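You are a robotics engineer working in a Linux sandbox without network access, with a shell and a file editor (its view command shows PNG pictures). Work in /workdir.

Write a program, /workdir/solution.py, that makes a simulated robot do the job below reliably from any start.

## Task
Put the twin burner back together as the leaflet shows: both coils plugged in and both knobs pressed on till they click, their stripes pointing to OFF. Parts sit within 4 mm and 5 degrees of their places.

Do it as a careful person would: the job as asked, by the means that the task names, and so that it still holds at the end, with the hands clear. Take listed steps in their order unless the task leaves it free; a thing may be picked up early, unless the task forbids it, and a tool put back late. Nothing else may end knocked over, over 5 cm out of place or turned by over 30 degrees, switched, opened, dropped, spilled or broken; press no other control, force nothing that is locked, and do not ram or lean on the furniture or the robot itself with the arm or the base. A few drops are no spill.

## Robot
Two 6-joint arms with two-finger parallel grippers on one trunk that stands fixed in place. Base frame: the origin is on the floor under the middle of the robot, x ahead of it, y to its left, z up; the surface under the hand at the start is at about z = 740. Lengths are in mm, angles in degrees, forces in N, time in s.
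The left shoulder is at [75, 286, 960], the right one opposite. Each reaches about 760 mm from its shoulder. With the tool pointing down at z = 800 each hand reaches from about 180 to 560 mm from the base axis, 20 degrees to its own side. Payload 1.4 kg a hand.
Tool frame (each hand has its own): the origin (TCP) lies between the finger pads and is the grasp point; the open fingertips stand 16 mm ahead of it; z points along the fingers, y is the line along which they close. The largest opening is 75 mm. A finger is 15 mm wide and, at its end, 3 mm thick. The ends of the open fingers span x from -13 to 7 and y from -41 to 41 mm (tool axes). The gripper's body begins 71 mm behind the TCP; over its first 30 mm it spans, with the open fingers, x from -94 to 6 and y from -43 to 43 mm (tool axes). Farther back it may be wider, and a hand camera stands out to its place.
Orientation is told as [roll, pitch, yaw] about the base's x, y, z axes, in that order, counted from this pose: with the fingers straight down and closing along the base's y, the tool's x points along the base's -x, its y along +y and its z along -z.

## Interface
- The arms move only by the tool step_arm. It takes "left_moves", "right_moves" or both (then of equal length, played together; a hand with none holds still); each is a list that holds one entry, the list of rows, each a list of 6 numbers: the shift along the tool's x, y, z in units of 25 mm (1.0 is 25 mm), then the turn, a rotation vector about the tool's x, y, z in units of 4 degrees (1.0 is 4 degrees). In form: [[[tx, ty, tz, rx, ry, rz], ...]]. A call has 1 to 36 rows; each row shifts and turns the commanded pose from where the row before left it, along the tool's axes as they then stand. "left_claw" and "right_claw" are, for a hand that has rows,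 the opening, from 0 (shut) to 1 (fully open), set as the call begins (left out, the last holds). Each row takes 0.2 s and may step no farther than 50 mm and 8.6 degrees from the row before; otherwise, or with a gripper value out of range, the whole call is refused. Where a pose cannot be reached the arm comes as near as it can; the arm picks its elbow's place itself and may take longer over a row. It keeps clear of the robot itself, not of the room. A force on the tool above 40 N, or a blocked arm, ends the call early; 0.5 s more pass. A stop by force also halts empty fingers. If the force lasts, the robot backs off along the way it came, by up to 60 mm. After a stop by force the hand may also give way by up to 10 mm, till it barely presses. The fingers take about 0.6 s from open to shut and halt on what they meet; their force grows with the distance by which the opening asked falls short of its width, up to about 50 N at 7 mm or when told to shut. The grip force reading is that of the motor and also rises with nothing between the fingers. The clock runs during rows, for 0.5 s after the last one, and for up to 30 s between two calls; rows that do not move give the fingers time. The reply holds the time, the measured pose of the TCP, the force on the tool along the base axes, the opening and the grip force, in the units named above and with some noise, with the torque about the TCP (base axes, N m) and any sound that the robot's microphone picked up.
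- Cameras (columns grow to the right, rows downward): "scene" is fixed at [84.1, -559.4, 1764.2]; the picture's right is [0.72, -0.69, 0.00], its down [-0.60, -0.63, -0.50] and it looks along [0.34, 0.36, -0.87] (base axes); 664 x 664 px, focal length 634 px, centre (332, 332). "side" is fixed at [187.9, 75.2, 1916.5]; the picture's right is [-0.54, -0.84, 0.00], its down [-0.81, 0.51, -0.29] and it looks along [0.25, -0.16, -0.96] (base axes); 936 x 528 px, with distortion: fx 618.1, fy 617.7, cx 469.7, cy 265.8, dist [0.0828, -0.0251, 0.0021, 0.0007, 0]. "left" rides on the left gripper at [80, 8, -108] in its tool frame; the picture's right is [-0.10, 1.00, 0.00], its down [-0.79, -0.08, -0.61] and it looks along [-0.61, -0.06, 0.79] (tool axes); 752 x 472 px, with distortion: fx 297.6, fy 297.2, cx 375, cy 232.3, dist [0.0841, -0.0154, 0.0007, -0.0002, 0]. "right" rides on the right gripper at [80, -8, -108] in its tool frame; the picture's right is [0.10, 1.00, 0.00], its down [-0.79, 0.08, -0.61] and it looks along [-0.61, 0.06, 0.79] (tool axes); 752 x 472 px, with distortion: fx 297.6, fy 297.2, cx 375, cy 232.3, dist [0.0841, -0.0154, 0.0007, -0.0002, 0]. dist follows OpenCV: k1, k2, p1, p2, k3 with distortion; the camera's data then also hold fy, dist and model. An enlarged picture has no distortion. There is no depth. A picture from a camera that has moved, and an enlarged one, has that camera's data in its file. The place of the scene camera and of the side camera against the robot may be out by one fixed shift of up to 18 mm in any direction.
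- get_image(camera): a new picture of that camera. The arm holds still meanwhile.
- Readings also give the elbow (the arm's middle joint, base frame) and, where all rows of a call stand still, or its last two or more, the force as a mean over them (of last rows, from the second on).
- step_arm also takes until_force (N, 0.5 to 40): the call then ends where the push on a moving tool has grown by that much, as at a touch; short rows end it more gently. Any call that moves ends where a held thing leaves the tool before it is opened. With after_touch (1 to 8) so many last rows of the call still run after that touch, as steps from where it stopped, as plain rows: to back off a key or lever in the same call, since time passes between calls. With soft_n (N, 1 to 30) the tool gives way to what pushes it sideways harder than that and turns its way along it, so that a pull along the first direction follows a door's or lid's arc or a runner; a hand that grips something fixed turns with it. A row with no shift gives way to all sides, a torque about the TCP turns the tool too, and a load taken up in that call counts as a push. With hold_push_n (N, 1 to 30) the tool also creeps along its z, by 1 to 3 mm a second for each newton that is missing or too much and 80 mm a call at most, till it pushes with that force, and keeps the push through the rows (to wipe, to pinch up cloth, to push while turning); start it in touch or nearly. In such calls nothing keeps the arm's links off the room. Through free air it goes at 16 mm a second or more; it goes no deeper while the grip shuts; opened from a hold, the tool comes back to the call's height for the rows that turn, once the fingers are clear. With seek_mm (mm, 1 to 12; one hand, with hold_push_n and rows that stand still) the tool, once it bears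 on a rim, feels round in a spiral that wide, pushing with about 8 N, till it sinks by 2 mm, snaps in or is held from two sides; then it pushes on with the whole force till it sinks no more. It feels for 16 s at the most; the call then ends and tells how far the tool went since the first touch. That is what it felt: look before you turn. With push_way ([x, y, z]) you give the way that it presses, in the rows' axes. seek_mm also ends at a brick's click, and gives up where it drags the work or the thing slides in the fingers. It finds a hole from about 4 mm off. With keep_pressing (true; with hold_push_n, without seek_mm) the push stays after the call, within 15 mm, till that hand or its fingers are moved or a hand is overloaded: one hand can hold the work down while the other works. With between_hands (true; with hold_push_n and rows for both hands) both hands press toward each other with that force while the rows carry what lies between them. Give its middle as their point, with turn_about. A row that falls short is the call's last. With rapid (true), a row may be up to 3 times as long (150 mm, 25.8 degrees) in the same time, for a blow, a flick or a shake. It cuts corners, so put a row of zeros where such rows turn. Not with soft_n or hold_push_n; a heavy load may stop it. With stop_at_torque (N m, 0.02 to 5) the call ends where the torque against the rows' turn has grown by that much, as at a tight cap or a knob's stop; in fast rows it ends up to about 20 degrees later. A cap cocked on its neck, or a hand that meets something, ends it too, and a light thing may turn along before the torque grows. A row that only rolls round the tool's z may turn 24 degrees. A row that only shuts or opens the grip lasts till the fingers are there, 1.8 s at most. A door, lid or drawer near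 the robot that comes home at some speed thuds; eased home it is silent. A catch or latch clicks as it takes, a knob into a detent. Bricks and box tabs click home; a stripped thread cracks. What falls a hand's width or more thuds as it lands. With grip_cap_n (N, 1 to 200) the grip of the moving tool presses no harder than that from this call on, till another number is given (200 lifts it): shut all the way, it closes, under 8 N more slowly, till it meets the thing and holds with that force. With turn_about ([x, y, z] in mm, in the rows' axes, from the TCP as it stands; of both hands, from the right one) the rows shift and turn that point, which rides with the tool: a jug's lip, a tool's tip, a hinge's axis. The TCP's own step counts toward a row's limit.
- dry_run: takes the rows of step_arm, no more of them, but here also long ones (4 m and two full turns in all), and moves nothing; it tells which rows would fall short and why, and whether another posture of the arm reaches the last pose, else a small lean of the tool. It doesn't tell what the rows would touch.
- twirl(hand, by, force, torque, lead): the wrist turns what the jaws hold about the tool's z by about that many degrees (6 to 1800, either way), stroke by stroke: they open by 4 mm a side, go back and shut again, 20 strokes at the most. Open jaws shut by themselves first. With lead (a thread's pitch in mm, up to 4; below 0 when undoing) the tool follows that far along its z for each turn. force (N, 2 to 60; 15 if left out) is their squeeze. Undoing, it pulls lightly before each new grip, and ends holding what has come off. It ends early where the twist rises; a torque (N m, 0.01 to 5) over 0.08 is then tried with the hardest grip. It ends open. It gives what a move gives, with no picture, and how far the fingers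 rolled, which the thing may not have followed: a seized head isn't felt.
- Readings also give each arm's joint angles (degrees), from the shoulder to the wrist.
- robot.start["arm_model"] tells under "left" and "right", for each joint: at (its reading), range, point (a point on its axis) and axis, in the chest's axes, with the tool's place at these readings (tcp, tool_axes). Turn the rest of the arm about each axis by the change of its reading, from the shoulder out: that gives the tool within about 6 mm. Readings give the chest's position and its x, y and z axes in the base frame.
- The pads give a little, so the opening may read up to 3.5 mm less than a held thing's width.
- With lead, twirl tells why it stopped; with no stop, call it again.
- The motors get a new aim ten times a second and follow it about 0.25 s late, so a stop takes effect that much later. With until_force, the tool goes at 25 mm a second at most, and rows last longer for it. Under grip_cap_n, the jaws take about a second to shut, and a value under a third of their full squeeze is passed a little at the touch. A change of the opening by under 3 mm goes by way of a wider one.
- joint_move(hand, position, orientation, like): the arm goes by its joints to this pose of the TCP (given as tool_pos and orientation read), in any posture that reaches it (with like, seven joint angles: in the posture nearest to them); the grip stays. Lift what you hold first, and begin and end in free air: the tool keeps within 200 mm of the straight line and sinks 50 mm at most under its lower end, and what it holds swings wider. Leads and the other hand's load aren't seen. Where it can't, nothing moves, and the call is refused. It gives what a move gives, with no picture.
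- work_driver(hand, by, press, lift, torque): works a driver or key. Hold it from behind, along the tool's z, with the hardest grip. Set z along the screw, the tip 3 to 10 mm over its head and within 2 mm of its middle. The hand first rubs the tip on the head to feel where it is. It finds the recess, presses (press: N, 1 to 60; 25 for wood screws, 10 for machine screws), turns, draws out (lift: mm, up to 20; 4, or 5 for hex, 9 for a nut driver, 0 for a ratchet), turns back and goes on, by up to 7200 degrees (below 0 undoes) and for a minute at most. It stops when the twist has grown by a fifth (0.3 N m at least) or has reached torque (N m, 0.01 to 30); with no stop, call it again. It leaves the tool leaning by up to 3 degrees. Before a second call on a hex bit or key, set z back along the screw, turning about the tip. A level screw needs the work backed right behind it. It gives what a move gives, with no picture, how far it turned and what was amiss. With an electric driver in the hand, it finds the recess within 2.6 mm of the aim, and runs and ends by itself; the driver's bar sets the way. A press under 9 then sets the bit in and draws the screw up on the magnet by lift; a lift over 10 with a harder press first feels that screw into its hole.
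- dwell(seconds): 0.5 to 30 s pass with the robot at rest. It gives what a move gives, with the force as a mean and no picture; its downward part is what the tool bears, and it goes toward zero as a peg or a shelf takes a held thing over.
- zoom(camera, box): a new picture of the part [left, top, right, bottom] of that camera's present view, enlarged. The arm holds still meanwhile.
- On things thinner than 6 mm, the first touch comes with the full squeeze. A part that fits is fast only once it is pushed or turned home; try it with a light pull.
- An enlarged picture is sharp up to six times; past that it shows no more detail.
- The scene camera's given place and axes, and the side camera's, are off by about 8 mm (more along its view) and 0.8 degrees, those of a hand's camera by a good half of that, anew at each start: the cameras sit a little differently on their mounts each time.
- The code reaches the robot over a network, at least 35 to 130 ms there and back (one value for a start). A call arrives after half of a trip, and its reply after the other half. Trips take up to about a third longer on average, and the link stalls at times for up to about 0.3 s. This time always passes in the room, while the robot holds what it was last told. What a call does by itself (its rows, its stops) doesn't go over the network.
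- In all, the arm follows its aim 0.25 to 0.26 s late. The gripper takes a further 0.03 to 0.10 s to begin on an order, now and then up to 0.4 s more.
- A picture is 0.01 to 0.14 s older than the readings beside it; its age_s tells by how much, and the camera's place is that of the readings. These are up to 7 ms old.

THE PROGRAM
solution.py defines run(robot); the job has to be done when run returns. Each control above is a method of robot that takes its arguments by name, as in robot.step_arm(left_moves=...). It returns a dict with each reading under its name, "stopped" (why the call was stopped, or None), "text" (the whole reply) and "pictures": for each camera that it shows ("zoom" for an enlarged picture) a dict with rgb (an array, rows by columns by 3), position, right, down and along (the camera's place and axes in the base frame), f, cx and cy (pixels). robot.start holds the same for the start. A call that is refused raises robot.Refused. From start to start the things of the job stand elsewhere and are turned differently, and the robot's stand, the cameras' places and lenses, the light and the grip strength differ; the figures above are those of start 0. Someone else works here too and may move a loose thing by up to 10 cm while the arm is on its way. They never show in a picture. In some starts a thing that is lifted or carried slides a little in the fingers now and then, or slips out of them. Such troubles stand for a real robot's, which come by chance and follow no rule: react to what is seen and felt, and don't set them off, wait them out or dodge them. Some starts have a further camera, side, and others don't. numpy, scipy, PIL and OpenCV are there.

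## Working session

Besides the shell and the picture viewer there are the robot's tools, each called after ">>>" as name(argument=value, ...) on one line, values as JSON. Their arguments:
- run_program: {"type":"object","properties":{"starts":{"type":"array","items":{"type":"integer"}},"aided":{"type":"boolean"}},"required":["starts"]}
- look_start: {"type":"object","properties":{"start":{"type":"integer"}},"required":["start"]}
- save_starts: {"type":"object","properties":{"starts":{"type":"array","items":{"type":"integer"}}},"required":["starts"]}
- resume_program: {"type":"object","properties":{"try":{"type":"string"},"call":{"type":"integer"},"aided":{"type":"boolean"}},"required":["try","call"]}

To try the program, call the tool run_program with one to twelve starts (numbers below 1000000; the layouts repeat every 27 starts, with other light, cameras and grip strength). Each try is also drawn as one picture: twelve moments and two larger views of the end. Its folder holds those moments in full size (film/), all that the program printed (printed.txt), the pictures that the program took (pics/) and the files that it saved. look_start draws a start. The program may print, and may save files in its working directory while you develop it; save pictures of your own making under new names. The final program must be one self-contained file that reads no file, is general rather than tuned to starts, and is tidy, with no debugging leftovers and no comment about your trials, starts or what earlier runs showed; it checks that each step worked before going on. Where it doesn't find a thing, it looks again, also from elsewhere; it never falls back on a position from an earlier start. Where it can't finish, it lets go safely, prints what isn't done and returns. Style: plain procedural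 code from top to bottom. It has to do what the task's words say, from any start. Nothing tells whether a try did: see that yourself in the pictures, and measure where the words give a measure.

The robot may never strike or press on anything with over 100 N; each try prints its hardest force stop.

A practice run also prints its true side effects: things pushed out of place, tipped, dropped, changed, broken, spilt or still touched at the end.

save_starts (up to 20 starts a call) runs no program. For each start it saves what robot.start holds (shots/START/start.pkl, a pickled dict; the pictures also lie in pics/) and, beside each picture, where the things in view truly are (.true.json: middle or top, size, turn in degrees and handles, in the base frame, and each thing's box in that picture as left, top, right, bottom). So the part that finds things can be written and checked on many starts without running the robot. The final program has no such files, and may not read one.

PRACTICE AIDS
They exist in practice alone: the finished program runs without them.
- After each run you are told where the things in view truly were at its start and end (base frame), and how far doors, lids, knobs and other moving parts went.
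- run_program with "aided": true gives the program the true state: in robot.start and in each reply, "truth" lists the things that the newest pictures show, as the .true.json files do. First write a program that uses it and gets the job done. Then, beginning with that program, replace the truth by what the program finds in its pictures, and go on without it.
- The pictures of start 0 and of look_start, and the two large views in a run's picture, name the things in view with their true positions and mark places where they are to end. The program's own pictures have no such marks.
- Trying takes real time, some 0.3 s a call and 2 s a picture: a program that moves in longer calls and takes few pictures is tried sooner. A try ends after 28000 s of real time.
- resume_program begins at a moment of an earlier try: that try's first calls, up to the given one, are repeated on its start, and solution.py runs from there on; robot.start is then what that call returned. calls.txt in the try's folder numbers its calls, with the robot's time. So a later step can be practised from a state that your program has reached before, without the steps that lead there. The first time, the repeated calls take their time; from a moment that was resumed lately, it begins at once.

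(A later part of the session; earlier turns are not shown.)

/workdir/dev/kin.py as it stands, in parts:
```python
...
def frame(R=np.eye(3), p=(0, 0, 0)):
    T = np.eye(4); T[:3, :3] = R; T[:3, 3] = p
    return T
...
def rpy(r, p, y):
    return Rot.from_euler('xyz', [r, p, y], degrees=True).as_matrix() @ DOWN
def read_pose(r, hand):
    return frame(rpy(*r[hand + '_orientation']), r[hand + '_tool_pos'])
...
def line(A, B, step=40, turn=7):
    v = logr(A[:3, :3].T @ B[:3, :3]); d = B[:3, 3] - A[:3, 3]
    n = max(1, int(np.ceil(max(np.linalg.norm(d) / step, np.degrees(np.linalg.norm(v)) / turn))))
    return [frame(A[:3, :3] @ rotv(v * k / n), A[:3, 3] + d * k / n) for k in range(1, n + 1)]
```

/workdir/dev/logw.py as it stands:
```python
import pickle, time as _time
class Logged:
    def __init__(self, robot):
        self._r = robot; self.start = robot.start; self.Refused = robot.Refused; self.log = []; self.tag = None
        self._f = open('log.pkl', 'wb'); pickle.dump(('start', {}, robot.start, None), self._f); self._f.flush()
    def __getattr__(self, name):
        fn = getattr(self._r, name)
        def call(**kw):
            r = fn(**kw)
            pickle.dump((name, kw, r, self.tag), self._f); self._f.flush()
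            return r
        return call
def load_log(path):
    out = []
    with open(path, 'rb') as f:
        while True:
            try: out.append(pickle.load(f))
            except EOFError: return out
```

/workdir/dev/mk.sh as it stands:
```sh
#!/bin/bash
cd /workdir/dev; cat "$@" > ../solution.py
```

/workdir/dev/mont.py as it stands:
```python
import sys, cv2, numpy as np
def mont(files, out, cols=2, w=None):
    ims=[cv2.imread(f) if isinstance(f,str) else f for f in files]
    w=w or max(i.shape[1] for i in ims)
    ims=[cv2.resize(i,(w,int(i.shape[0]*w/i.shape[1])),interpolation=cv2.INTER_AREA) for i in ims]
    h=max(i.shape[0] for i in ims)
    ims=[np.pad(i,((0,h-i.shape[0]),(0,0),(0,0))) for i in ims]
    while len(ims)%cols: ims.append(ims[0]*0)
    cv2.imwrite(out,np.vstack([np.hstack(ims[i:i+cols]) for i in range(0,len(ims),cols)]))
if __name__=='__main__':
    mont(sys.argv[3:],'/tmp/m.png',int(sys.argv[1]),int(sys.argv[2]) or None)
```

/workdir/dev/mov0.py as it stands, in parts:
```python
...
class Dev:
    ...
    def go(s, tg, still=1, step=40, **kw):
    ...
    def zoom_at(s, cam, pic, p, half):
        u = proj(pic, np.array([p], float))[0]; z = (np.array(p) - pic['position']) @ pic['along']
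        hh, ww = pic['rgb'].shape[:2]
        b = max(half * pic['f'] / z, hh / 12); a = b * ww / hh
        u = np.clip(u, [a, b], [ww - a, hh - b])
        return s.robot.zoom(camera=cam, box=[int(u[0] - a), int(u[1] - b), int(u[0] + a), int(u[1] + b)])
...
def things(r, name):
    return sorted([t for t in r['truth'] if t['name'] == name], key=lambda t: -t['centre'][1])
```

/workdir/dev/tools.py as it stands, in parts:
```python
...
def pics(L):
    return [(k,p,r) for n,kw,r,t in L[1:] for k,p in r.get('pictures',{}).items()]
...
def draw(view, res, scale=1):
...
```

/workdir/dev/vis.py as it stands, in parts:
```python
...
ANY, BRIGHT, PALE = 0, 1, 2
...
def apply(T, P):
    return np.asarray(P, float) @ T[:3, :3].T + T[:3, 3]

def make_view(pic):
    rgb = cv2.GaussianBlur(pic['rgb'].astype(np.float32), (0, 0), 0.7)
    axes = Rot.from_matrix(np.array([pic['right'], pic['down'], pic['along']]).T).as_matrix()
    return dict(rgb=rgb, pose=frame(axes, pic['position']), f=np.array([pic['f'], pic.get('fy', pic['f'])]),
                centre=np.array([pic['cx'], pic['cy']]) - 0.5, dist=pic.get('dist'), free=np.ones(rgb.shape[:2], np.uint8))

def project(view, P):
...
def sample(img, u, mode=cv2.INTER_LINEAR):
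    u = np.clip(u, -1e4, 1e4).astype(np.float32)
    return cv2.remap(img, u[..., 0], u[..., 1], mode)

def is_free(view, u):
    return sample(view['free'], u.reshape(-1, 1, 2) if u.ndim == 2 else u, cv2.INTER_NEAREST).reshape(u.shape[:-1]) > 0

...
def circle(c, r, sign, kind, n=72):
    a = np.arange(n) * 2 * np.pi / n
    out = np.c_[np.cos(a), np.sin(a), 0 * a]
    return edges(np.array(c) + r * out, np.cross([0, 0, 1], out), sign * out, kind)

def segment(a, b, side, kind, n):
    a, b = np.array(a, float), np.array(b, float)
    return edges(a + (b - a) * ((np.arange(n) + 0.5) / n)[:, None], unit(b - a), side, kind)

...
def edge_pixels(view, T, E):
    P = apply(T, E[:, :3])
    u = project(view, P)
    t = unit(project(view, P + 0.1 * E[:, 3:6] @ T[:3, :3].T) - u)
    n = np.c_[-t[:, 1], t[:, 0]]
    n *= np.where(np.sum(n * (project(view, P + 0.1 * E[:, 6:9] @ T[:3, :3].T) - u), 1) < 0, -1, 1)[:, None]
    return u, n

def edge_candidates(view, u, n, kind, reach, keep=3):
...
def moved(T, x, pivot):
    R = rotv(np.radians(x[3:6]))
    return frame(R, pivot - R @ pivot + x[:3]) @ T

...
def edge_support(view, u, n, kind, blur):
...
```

```bash
cd /workdir/dev; cat > e3.py <<'EOF'
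def run(robot):
    d = Dev(robot); st = robot.start
    B = np.array(things(st, 'twin burner base')[0]['centre'])
    def snap(h, pts=(), half=40):
        pic = d.robot.get_image(camera=h)['pictures'][h]
        for p in pts: d.zoom_at(h, pic, p, half)
        return pic
    def aim(h, tgt, yaw, pitch, dist, off=0.0):
        R = rpy(0, pitch, yaw); view = R @ np.array([-np.sin(np.radians(37.6 - off)), 0, np.cos(np.radians(37.6 - off))])
        return frame(R, np.array(tgt) - view * dist - R @ [80, 0, -108])
    d.go({'left': frame(rpy(0, 15, 0), B + [-20, 140, 170]), 'right': frame(rpy(0, 15, 0), B + [-20, -140, 170])}, 2)
    for c in (1, 0.66, 0.33, 0):
        d.go({h: d.cmd[h] for h in H}, 5, left_claw=c, right_claw=c)
        for h in H:
            snap(h); d.robot.zoom(camera=h, box=[250, 160, 502, 318])
    d.go({'left': frame(rpy(0, 0, 0), B + [20, 130, 130]), 'right': frame(rpy(0, -55, 80), B + [0, -110, 230])}, 3, left_claw=1, right_claw=1)
    p = d.cmd['left'][:3, 3]
    pic = snap('right'); d.zoom_at('right', pic, p + [-20, 0, 60], 110)
    for cam in ('scene',):
        pic = d.robot.get_image(camera=cam)['pictures'][cam]; d.zoom_at(cam, pic, p + [-20, 0, 60], 110)
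    d.go({'left': frame(rpy(0, 0, -90), B + [20, 100, 130])}, 3)
    p = d.cmd['left'][:3, 3]
    pic = snap('right'); d.zoom_at('right', pic, p + [0, 0, 60], 110)
    d.go({'left': frame(rpy(0, 0, 0), B + [0, 200, 200])}, 0)
    d.go({'right': frame(rpy(0, 0, 0), B + [0, -200, 200])}, 0)
    for h, sg in (('left', 1), ('right', -1)):
        blk = B + [100, sg * 101, 25]; stem = B + [-88, sg * 31, 18]
        for yaw, pitch, dist in ((0, -10, 230), (-sg * 35, -15, 230)):
            d.go({h: aim(h, blk, yaw, pitch, dist)}, 2); snap(h, [blk], 45)
        d.go({h: aim(h, stem, -sg * 30, 0, 210)}, 2); snap(h, [stem], 55)
        d.go({h: frame(rpy(0, 0, 0), B + [0, sg * 200, 200])}, 0)
        k = 0 if h == 'left' else 1
        c = np.array(things(st, 'heating coil')[k]['centre'])
        for yaw, pitch in ((0, -25), (-sg * 45, -25)):
            d.go({h: aim(h, c, yaw, pitch, 270, 10)}, 2); snap(h, [c], 85)
        c = np.array(things(st, 'heat knob')[k]['centre'])
        d.go({h: aim(h, c, -sg * 20, -30, 280, 12)}, 2); snap(h, [c], 25)
        for n in ('trim ring', 'drip bowl'):
            c = np.array(things(st, n)[k]['centre'])
            d.go({h: aim(h, c, 0 if n == 'trim ring' else -sg * 70, -15, 260, 12)}, 2); snap(h, [c], 75)
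        d.go({h: frame(rpy(0, 0, 0), B + [0, sg * 250, 200])}, 0)
EOF
./mk.sh kin.py logw.py mov0.py e3.py
```

```text
(no output)
```

>>> run_program(starts=[3,6,9,13], aided=true)

```text
start 3: the program ran to its end; ended at 73 s after 83 calls; force stops 0; side effects: none; picture: runs/006_start3/film.png
truly, at the start (base frame, mm): twin burner base middle [357.0, 60.0, 775.0], turned -90.0 degrees; drip bowl middle [281.0, 498.0, 759.0], turned 118.0 degrees; trim ring middle [595.0, 414.0, 752.0], turned 73.0 degrees; drip bowl middle [256.0, -358.0, 759.0], turned -87.0 degrees; trim ring middle [520.0, -270.0, 752.0], turned 6.0 degrees; heating coil middle [596.0, 187.0, 755.0], turned -90.0 degrees; heat knob middle [545.0, 74.0, 759.0], turned 0.0 degrees; heating coil middle [596.0, -67.0, 755.0], turned -90.0 degrees; heat knob middle [598.0, 45.0, 759.0], turned 132.0 degrees; green cutting board middle [408.0, -281.0, 744.0], turned -92.0 degrees; grater crank middle [506.0, -545.0, 752.0], turned 162.0 degrees; grater housing middle [620.0, -560.0, 816.0], turned -90.0 degrees
truly, at the end (base frame, mm): twin burner base middle [357.0, 60.0, 775.0], turned -90.0 degrees; drip bowl middle [281.0, 498.0, 759.0], turned 118.0 degrees; trim ring middle [595.0, 414.0, 752.0], turned 73.0 degrees; drip bowl middle [256.0, -358.0, 759.0], turned -87.0 degrees; trim ring middle [520.0, -270.0, 752.0], turned 6.0 degrees; heating coil middle [596.0, 187.0, 755.0], turned -90.0 degrees; heat knob middle [545.0, 74.0, 759.0], turned 0.0 degrees; heating coil middle [596.0, -67.0, 755.0], turned -90.0 degrees; heat knob middle [598.0, 45.0, 759.0], turned 132.0 degrees; green cutting board middle [408.0, -281.0, 744.0], turned -92.0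 degrees; red cutting board middle [434.0, 422.0, 744.0], turned -96.0 degrees; yellow cutting board middle [600.0, 60.0, 744.0], turned -90.0 degrees; grater crank middle [506.0, -545.0, 752.0], turned 162.0 degrees

start 6: the program ran to its end; ended at 73 s after 83 calls; force stops 0; side effects: none; picture: runs/006_start6/film.png
truly, at the start (base frame, mm): twin burner base middle [307.0, -40.0, 775.0], turned -90.0 degrees; drip bowl middle [244.0, 379.0, 759.0], turned -9.0 degrees; trim ring middle [521.0, 355.0, 752.0], turned 18.0 degrees; drip bowl middle [261.0, -406.0, 759.0], turned -95.0 degrees; trim ring middle [464.0, -462.0, 752.0], turned -110.0 degrees; heating coil middle [546.0, 87.0, 755.0], turned -90.0 degrees; heat knob middle [491.0, -52.0, 759.0], turned -4.0 degrees; heating coil middle [546.0, -167.0, 755.0], turned -90.0 degrees; heat knob middle [546.0, -47.0, 759.0], turned 106.0 degrees; red cutting board middle [384.0, 297.0, 744.0], turned -94.0 degrees; yellow cutting board middle [550.0, -40.0, 744.0], turned -90.0 degrees; green cutting board middle [365.0, -416.0, 744.0], turned -95.0 degrees
truly, at the end (base frame, mm): twin burner base middle [307.0, -40.0, 775.0], turned -90.0 degrees; drip bowl middle [244.0, 379.0, 759.0], turned -9.0 degrees; trim ring middle [521.0, 355.0, 752.0], turned 18.0 degrees; drip bowl middle [261.0, -406.0, 759.0], turned -95.0 degrees; trim ring middle [464.0, -462.0, 752.0], turned -110.0 degrees; heating coil middle [546.0, 87.0, 755.0], turned -90.0 degrees; heat knob middle [491.0, -52.0, 759.0], turned -4.0 degrees; heating coil middle [546.0, -167.0, 755.0], turned -90.0 degrees; heat knob middle [546.0, -47.0, 759.0], turned 106.0 degrees; red cutting board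 middle [384.0, 297.0, 744.0], turned -94.0 degrees; green cutting board middle [365.0, -416.0, 744.0], turned -95.0 degrees; yellow cutting board middle [550.0, -40.0, 744.0], turned -90.0 degrees; grater crank middle [456.0, -645.0, 752.0], turned 162.0 degrees

start 9: the program ran to its end; ended at 77 s after 83 calls; force stops 0; side effects: none; picture: runs/006_start9/film.png
truly, at the start (base frame, mm): twin burner base middle [357.0, 10.0, 775.0], turned -90.0 degrees; drip bowl middle [300.0, 347.0, 759.0], turned -66.0 degrees; trim ring middle [543.0, 369.0, 752.0], turned -56.0 degrees; drip bowl middle [302.0, -396.0, 759.0], turned 68.0 degrees; trim ring middle [519.0, -429.0, 752.0], turned -175.0 degrees; heating coil middle [596.0, 137.0, 755.0], turned -90.0 degrees; heat knob middle [603.0, 22.0, 759.0], turned -153.0 degrees; heating coil middle [596.0, -117.0, 755.0], turned -90.0 degrees; heat knob middle [688.0, 7.0, 759.0], turned -93.0 degrees; red cutting board middle [427.0, 356.0, 744.0], turned -91.0 degrees; green cutting board middle [412.0, -351.0, 744.0], turned -97.0 degrees; yellow cutting board middle [600.0, 10.0, 744.0], turned -90.0 degrees
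truly, at the end (base frame, mm): twin burner base middle [357.0, 10.0, 775.0], turned -90.0 degrees; drip bowl middle [300.0, 347.0, 759.0], turned -66.0 degrees; trim ring middle [543.0, 369.0, 752.0], turned -56.0 degrees; drip bowl middle [302.0, -396.0, 759.0], turned 68.0 degrees; trim ring middle [519.0, -429.0, 752.0], turned -175.0 degrees; heating coil middle [596.0, 137.0, 755.0], turned -90.0 degrees; heat knob middle [603.0, 22.0, 759.0], turned -153.0 degrees; heating coil middle [596.0, -117.0, 755.0], turned -90.0 degrees; heat knob middle [688.0, 7.0, 759.0], turned -93.0 degrees; green cutting board middle [412.0, -351.0, 744.0], turned -97.0 degrees; red cutting board middle [427.0, 356.0, 744.0], turned -91.0 degrees; yellow cutting board middle [600.0, 10.0, 744.0], turned -90.0 degrees; grater crank middle [506.0, -595.0, 752.0], turned 162.0 degrees

start 13: the program ran to its end; ended at 75 s after 83 calls; force stops 0; side effects: none; picture: runs/006_start13/film.png
truly, at the start (base frame, mm): twin burner base middle [357.0, -40.0, 775.0], turned -90.0 degrees; drip bowl middle [308.0, 402.0, 759.0], turned 172.0 degrees; trim ring middle [578.0, 382.0, 751.0], turned -68.0 degrees; drip bowl middle [309.0, -444.0, 759.0], turned -74.0 degrees; trim ring middle [587.0, -466.0, 751.0], turned 85.0 degrees; heating coil middle [596.0, 87.0, 755.0], turned -90.0 degrees; heat knob middle [519.0, -40.0, 759.0], turned -28.0 degrees; heating coil middle [596.0, -167.0, 755.0], turned -90.0 degrees; heat knob middle [594.0, -66.0, 759.0], turned 4.0 degrees; green cutting board middle [433.0, -402.0, 744.0], turned -95.0 degrees; red cutting board middle [435.0, 311.0, 744.0], turned -90.0 degrees; yellow cutting board middle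 [600.0, -40.0, 744.0], turned -90.0 degrees
truly, at the end (base frame, mm): twin burner base middle [357.0, -40.0, 775.0], turned -90.0 degrees; drip bowl middle [308.0, 402.0, 759.0], turned 172.0 degrees; trim ring middle [578.0, 382.0, 751.0], turned -68.0 degrees; drip bowl middle [309.0, -444.0, 759.0], turned -74.0 degrees; trim ring middle [587.0, -466.0, 751.0], turned 85.0 degrees; heating coil middle [596.0, 87.0, 755.0], turned -90.0 degrees; heat knob middle [519.0, -40.0, 759.0], turned -28.0 degrees; heating coil middle [596.0, -167.0, 755.0], turned -90.0 degrees; heat knob middle [594.0, -66.0, 759.0], turned 4.0 degrees; red cutting board middle [435.0, 311.0, 744.0], turned -90.0 degrees; green cutting board middle [433.0, -402.0, 744.0], turned -95.0 degrees; yellow cutting board middle [600.0, -40.0, 744.0], turned -90.0 degrees; grater crank middle [506.0, -645.0, 752.0], turned 162.0 degrees
```

```bash
cd /workdir; F=($(ls runs/006_start9/pics/*.png | grep -v 000_)); echo ${#F[@]}; python3 dev/mont.py 3 660 ${F[12]} ${F[13]} ${F[1]} ${F[17]} ${F[21]} ${F[20]} ${F[23]} ${F[27]} ${F[29]} ${F[33]} ${F[35]} ${F[37]}
```

```text
54
```

View /tmp/m.png

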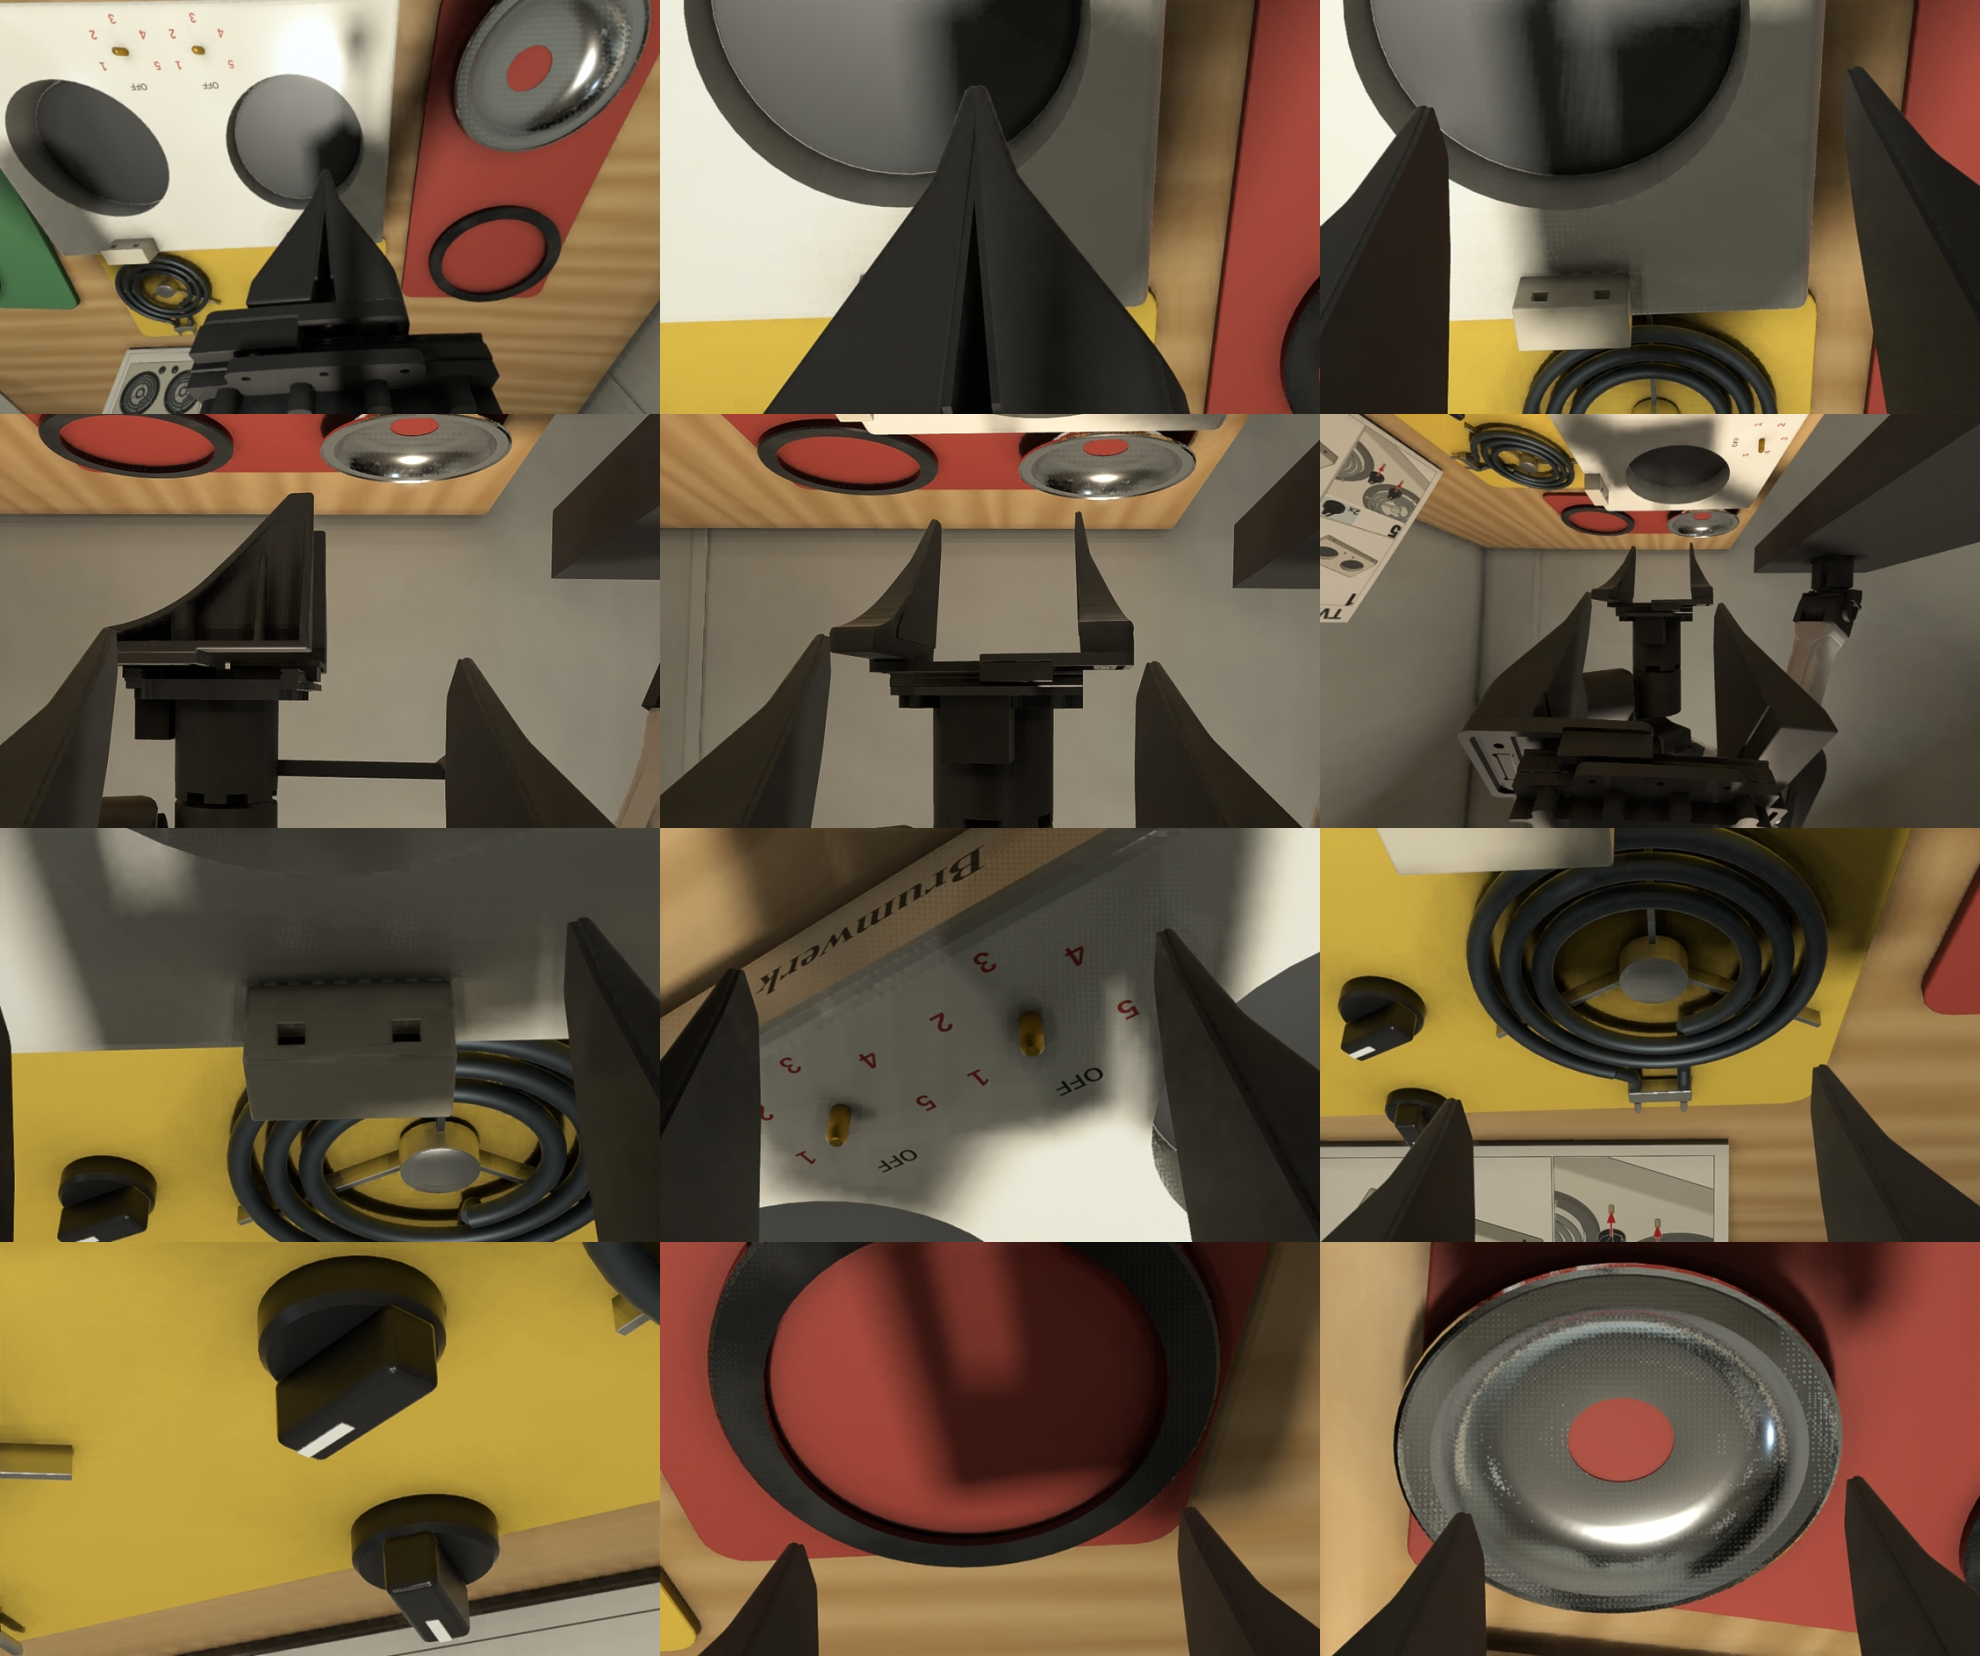

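```bash
cd /workdir/dev; cat > /tmp/a.py <<'EOF'
from tools import *
CAM={}
for h,sg in (('left',1),('right',-1)):
    Xs=[]
    for s in range(20):
        d=pickle.load(open(f'/workdir/shots/{s}/start.pkl','rb'))
        Xs.append(np.linalg.inv(read_pose(d,h))@make_view(d['pictures'][h])['pose'])
    X=np.mean(Xs,0); CAM[h]=X; print(h,np.round(X,4).tolist(), np.std(Xs,0)[:3,3])
pickle.dump(CAM,open('/tmp/cam.pkl','wb'))
ims=[]
for s in (3,6,9,13):
    L=load_log(f'/workdir/runs/006_start{s}/log.pkl')
    P=pics(L)
    print([ (r['left_width'],r['right_width']) for n,kw,r,t in L[1:22] if n=='step_arm'])
    for i,h in ((1,'left'),(3,'right')):
        row=[]
        for k in range(4):
            v=make_view(P[4*k+i][1]); v['pose']=CAM[h]
            Z,Y=np.meshgrid(np.arange(30,-25,-.2),np.arange(50,-50,-.2),indexing='ij')
            im=sample(v['rgb'],project(v,np.dstack([Z*0+7,Y,Z])))
            im=(255*(np.clip(im,0,255)/255)**.55)[...,::-1].astype(np.uint8).copy()
            w=[75,49.5,24.75,0][k]/2
            for y in (w,-w): cv2.line(im,(int((50-y)*5),0),(int((50-y)*5),300),(0,255,0))
            cv2.line(im,(0,70),(500,70),(0,255,0))
            row.append(im[20:200])
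        ims+=row
mont(ims,'/tmp/m.png',4)
EOF
./py /tmp/a.py
```

```text
left [[-0.0975, -0.7871, -0.6091, 79.5996], [0.9952, -0.077, -0.0599, 7.9963], [0.0003, -0.6121, 0.7908, -108.5292], [0.0, 0.0, 0.0, 1.0]] [0.62 0.57 0.2 ]
right [[0.0975, -0.7871, -0.609, 79.7973], [0.9952, 0.0773, 0.0594, -7.8667], [0.0003, -0.6119, 0.7909, -107.623], [0.0, 0.0, 0.0, 1.0]] [0.55 0.2  0.48]
[(74.9, 74.8), (74.9, 74.8), (50.1, 50.1), (24.9, 25.2), (0.0, 0.1)]
[(74.9, 75.1), (74.9, 75.1), (50.0, 50.0), (24.9, 25.1), (0.1, 0.0)]
[(74.7, 74.7), (74.7, 74.7), (49.8, 50.0), (25.2, 25.0), (0.2, 0.0)]
[(74.7, 75.2), (74.7, 75.2), (50.0, 50.0), (25.1, 25.0), (0.0, 0.0)]
```

View /tmp/m.png

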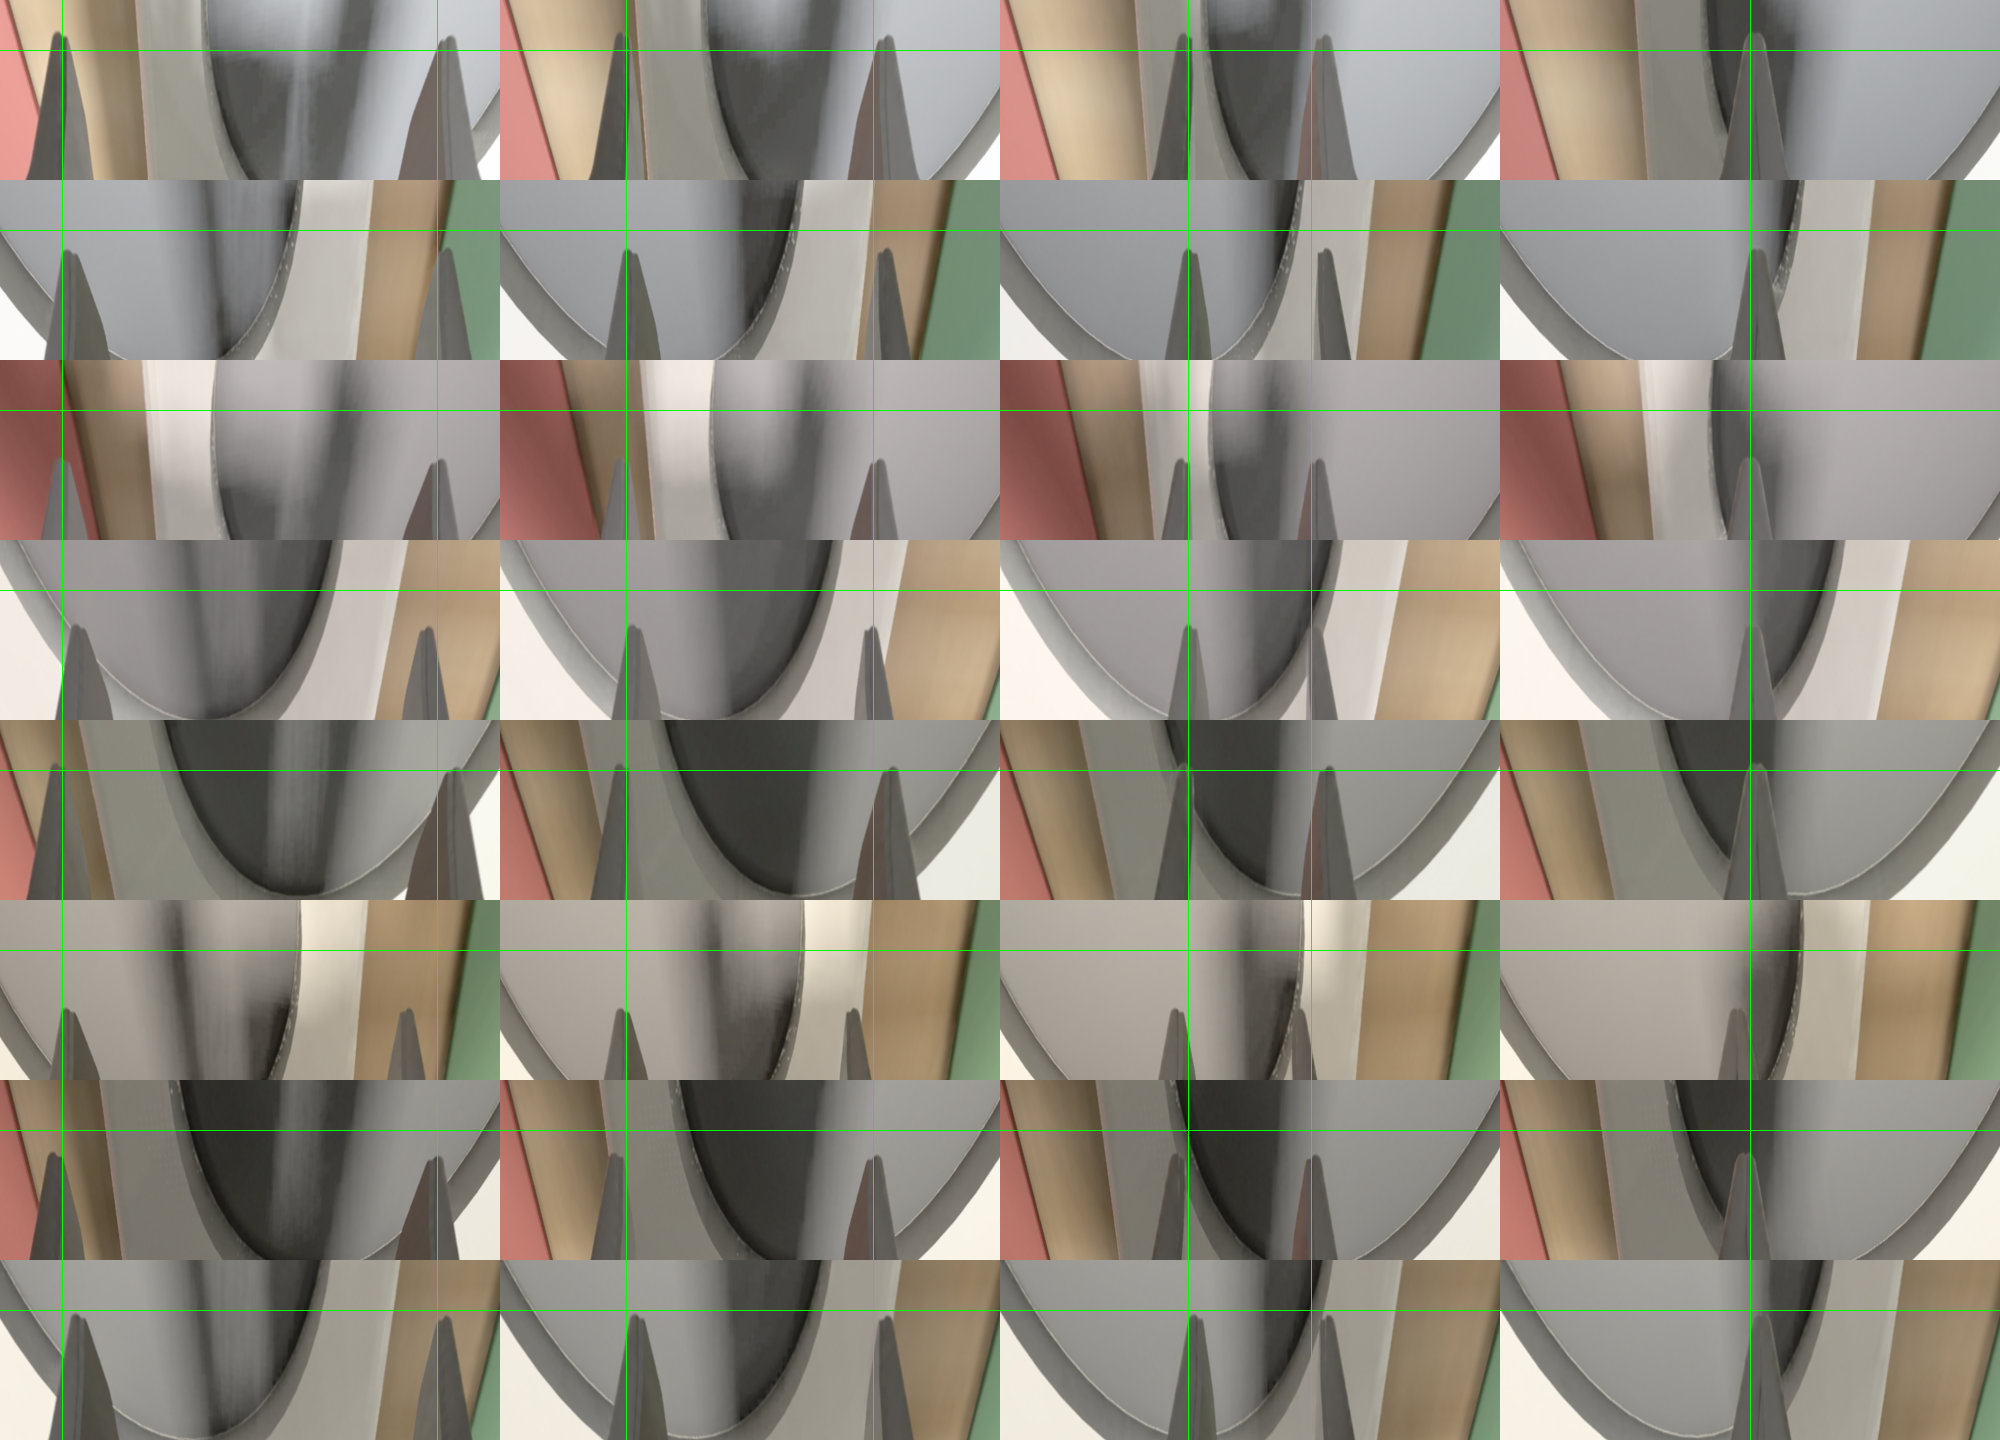

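```bash
cd /workdir/dev; cat > /tmp/a.py <<'EOF'
from tools import *
CAM=pickle.load(open('/tmp/cam.pkl','rb'))
ZS=np.array([15.3,10,2,-6,-14,-24,-36.])
G=dict(yo=np.array([2.4,3.4,4.9,6.4,8.5,13,19.]), xi=np.array([-4.,-9,-15,-21,-28,-38,-52.]), xo=np.array([4.,5,5.4,5.8,6.2,6.6,7]), yi=np.zeros(7))
def model(w,G):
    E=[]
    for s in (1,-1):
        for i in range(len(ZS)-1):
            E.append(segment([G['xo'][i],s*(w/2+G['yo'][i]),ZS[i]],[G['xo'][i+1],s*(w/2+G['yo'][i+1]),ZS[i+1]],[0,s,0],BRIGHT,6))
            if w>40: E.append(segment([G['xi'][i],s*(w/2+G['yi'][i]),ZS[i]],[G['xi'][i+1],s*(w/2+G['yi'][i+1]),ZS[i+1]],[0,-s,0],BRIGHT,6))
        E.append(segment([4,s*(w/2+0.5),16],[4,s*(w/2+1.9),16],[0,0,1],BRIGHT,4))
    return np.vstack(E)
D=[]
for s in (3,6,9,13):
    P=pics(load_log(f'/workdir/runs/006_start{s}/log.pkl'))
    for i,h in ((1,'left'),(3,'right')):
        V=[]
        for k in range(4):
            for j in (0,-1):
                v=make_view(P[4*k+i+j][1]); v['pose']=CAM[h]; v['rgb']=255*(v['rgb']/255)**.55; V.append((v,[75,50,25,0][k]))
        v=V[0][0]; E=model(75,G); best=(-1e9,)
        for d in np.arange(-14,14.1,2):
            T=frame(p=CAM[h][:3,2]*d); u,n=edge_pixels(v,T,E)
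            sh=np.stack(np.meshgrid(np.arange(-45,46,3.),np.arange(-45,46,3.)),-1).reshape(-1,2)
            sc=edge_support(v,u[None]+sh[:,None],n[None],E[:,9][None],2.5).sum(1)
            if sc.max()>best[0]: best=(sc.max(),T[:3,3]+CAM[h][:3,:2]@sh[sc.argmax()]*140/v['f'][0])
        D.append(dict(V=V,h=h,x=np.r_[best[1],0,0,0]))
keys=[(k,i) for k in ('yo','xi','xo','yi') for i in range(7)]
G0={k:G[k].copy() for k in G}
sig=np.array([{'yo':10,'xi':10,'xo':0.01 if i==0 else 2,'yi':0.3 if i<3 else 2}[k] for k,i in keys])
for it in range(14):
    reach=[20,20,14,10,8,6,6,4,4,4,3,3,3,3][it]
    A=np.diag(1/sig**2); b=-np.array([G[k][i]-G0[k][i] for k,i in keys])/sig**2; st=[]; keep=[]
    for d in D:
        Js=[];Jg=[];rs=[];Ws=[]; piv=CAM[d['h']][:3,3]; T=moved(np.eye(4),d['x'],piv)
        for v,w in d['V']:
            E=model(w,G); u,n=edge_pixels(v,T,E); z=v['f'][0]/890
            o,s=edge_candidates(v,u,n,E[:,9],max(2,reach*z)); W=np.minimum(s/8,1)/(1+(o/max(.7,reach*z*.4))**2)**2; k=W.argmax(1); ar=np.arange(len(k))
            f=lambda TT,EE:np.sum(n*(project(v,apply(TT,EE[:,:3]))-u),1)/0.01
            Js.append(np.stack([f(moved(np.eye(4),d['x']+.01*e,piv),E) for e in np.eye(6)],1)); c=[]
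            for kk,i in keys:
                g={a:G[a].copy() for a in G}; g[kk][i]+=.01; c.append(f(T,model(w,g)))
            Jg.append(np.stack(c,1)); rs.append(o[ar,k]); Ws.append(W[ar,k]*is_free(v,u)*.3)
        Jp=np.vstack(Js);Jg=np.vstack(Jg);r=np.concatenate(rs);W=np.concatenate(Ws); pr=np.diag(1/np.array([6,6,6,.4,.4,.4])**2)
        App=Jp.T@(Jp*W[:,None])+pr; Apg=Jp.T@(Jg*W[:,None]); bp=Jp.T@(W*r)-pr@d['x']; K=np.linalg.solve(App,Apg).T
        A+=Jg.T@(Jg*W[:,None])-K@Apg; b+=Jg.T@(W*r)-K@bp; keep.append((App,Apg,bp)); st.append(np.mean(np.abs(r)<.7))
    dg=np.linalg.solve(A,b)
    for (k,i),e in zip(keys,dg): G[k][i]+=e
    for d,(App,Apg,bp) in zip(D,keep): d['x']=d['x']+np.linalg.solve(App,bp-Apg@dg)
print(np.array(st))
for k in G: print(k,G[k])
print(np.array([d['x'] for d in D]))
ims=[]
for d in D[:2]:
  for v,w in d['V'][:2]+d['V'][5:6]:
    u,n=edge_pixels(v,moved(np.eye(4),d['x'],CAM[d['h']][:3,3]),model(w,G)); im=draw(v,{})
    for p in u: cv2.circle(im,tuple(int(x) for x in p*16),16,(0,255,0),-1,cv2.LINE_AA,4)
    ims.append(im)
mont(ims,'/tmp/m.png',3,660)
EOF
time ./py /tmp/a.py
```

```text
[0.66 0.64 0.6  0.71 0.66 0.7  0.68 0.7 ]
yo [ 2.96  3.84  5.21  6.68  7.53  9.96 15.04]
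xi [ -8.25 -12.99 -19.74 -26.55 -33.68 -42.02 -52.02]
xo [4.   4.11 4.18 4.03 5.15 7.03 7.02]
yi [0.12 0.12 0.08 0.48 0.94 1.44 2.15]
[[ 1.94 -0.76  2.86  0.18  0.39 -0.22]
 [ 0.12 -2.12  0.52 -0.39  0.07 -0.09]
 [ 0.41  1.35 -5.96  0.55  0.02  0.26]
 [-5.37 -0.67  6.53 -0.26 -0.11 -0.39]
 [ 4.13  0.07 -1.4   0.55  0.   -0.04]
 [-7.    2.97  5.78 -0.4  -0.48 -0.24]
 [ 0.64  1.86 -2.47  0.51  0.26 -0.04]
 [-1.54 -2.29  6.52 -0.06 -0.06 -0.25]]
real	1m31.037s
user	1m18.521s
sys	0m1.038s
```

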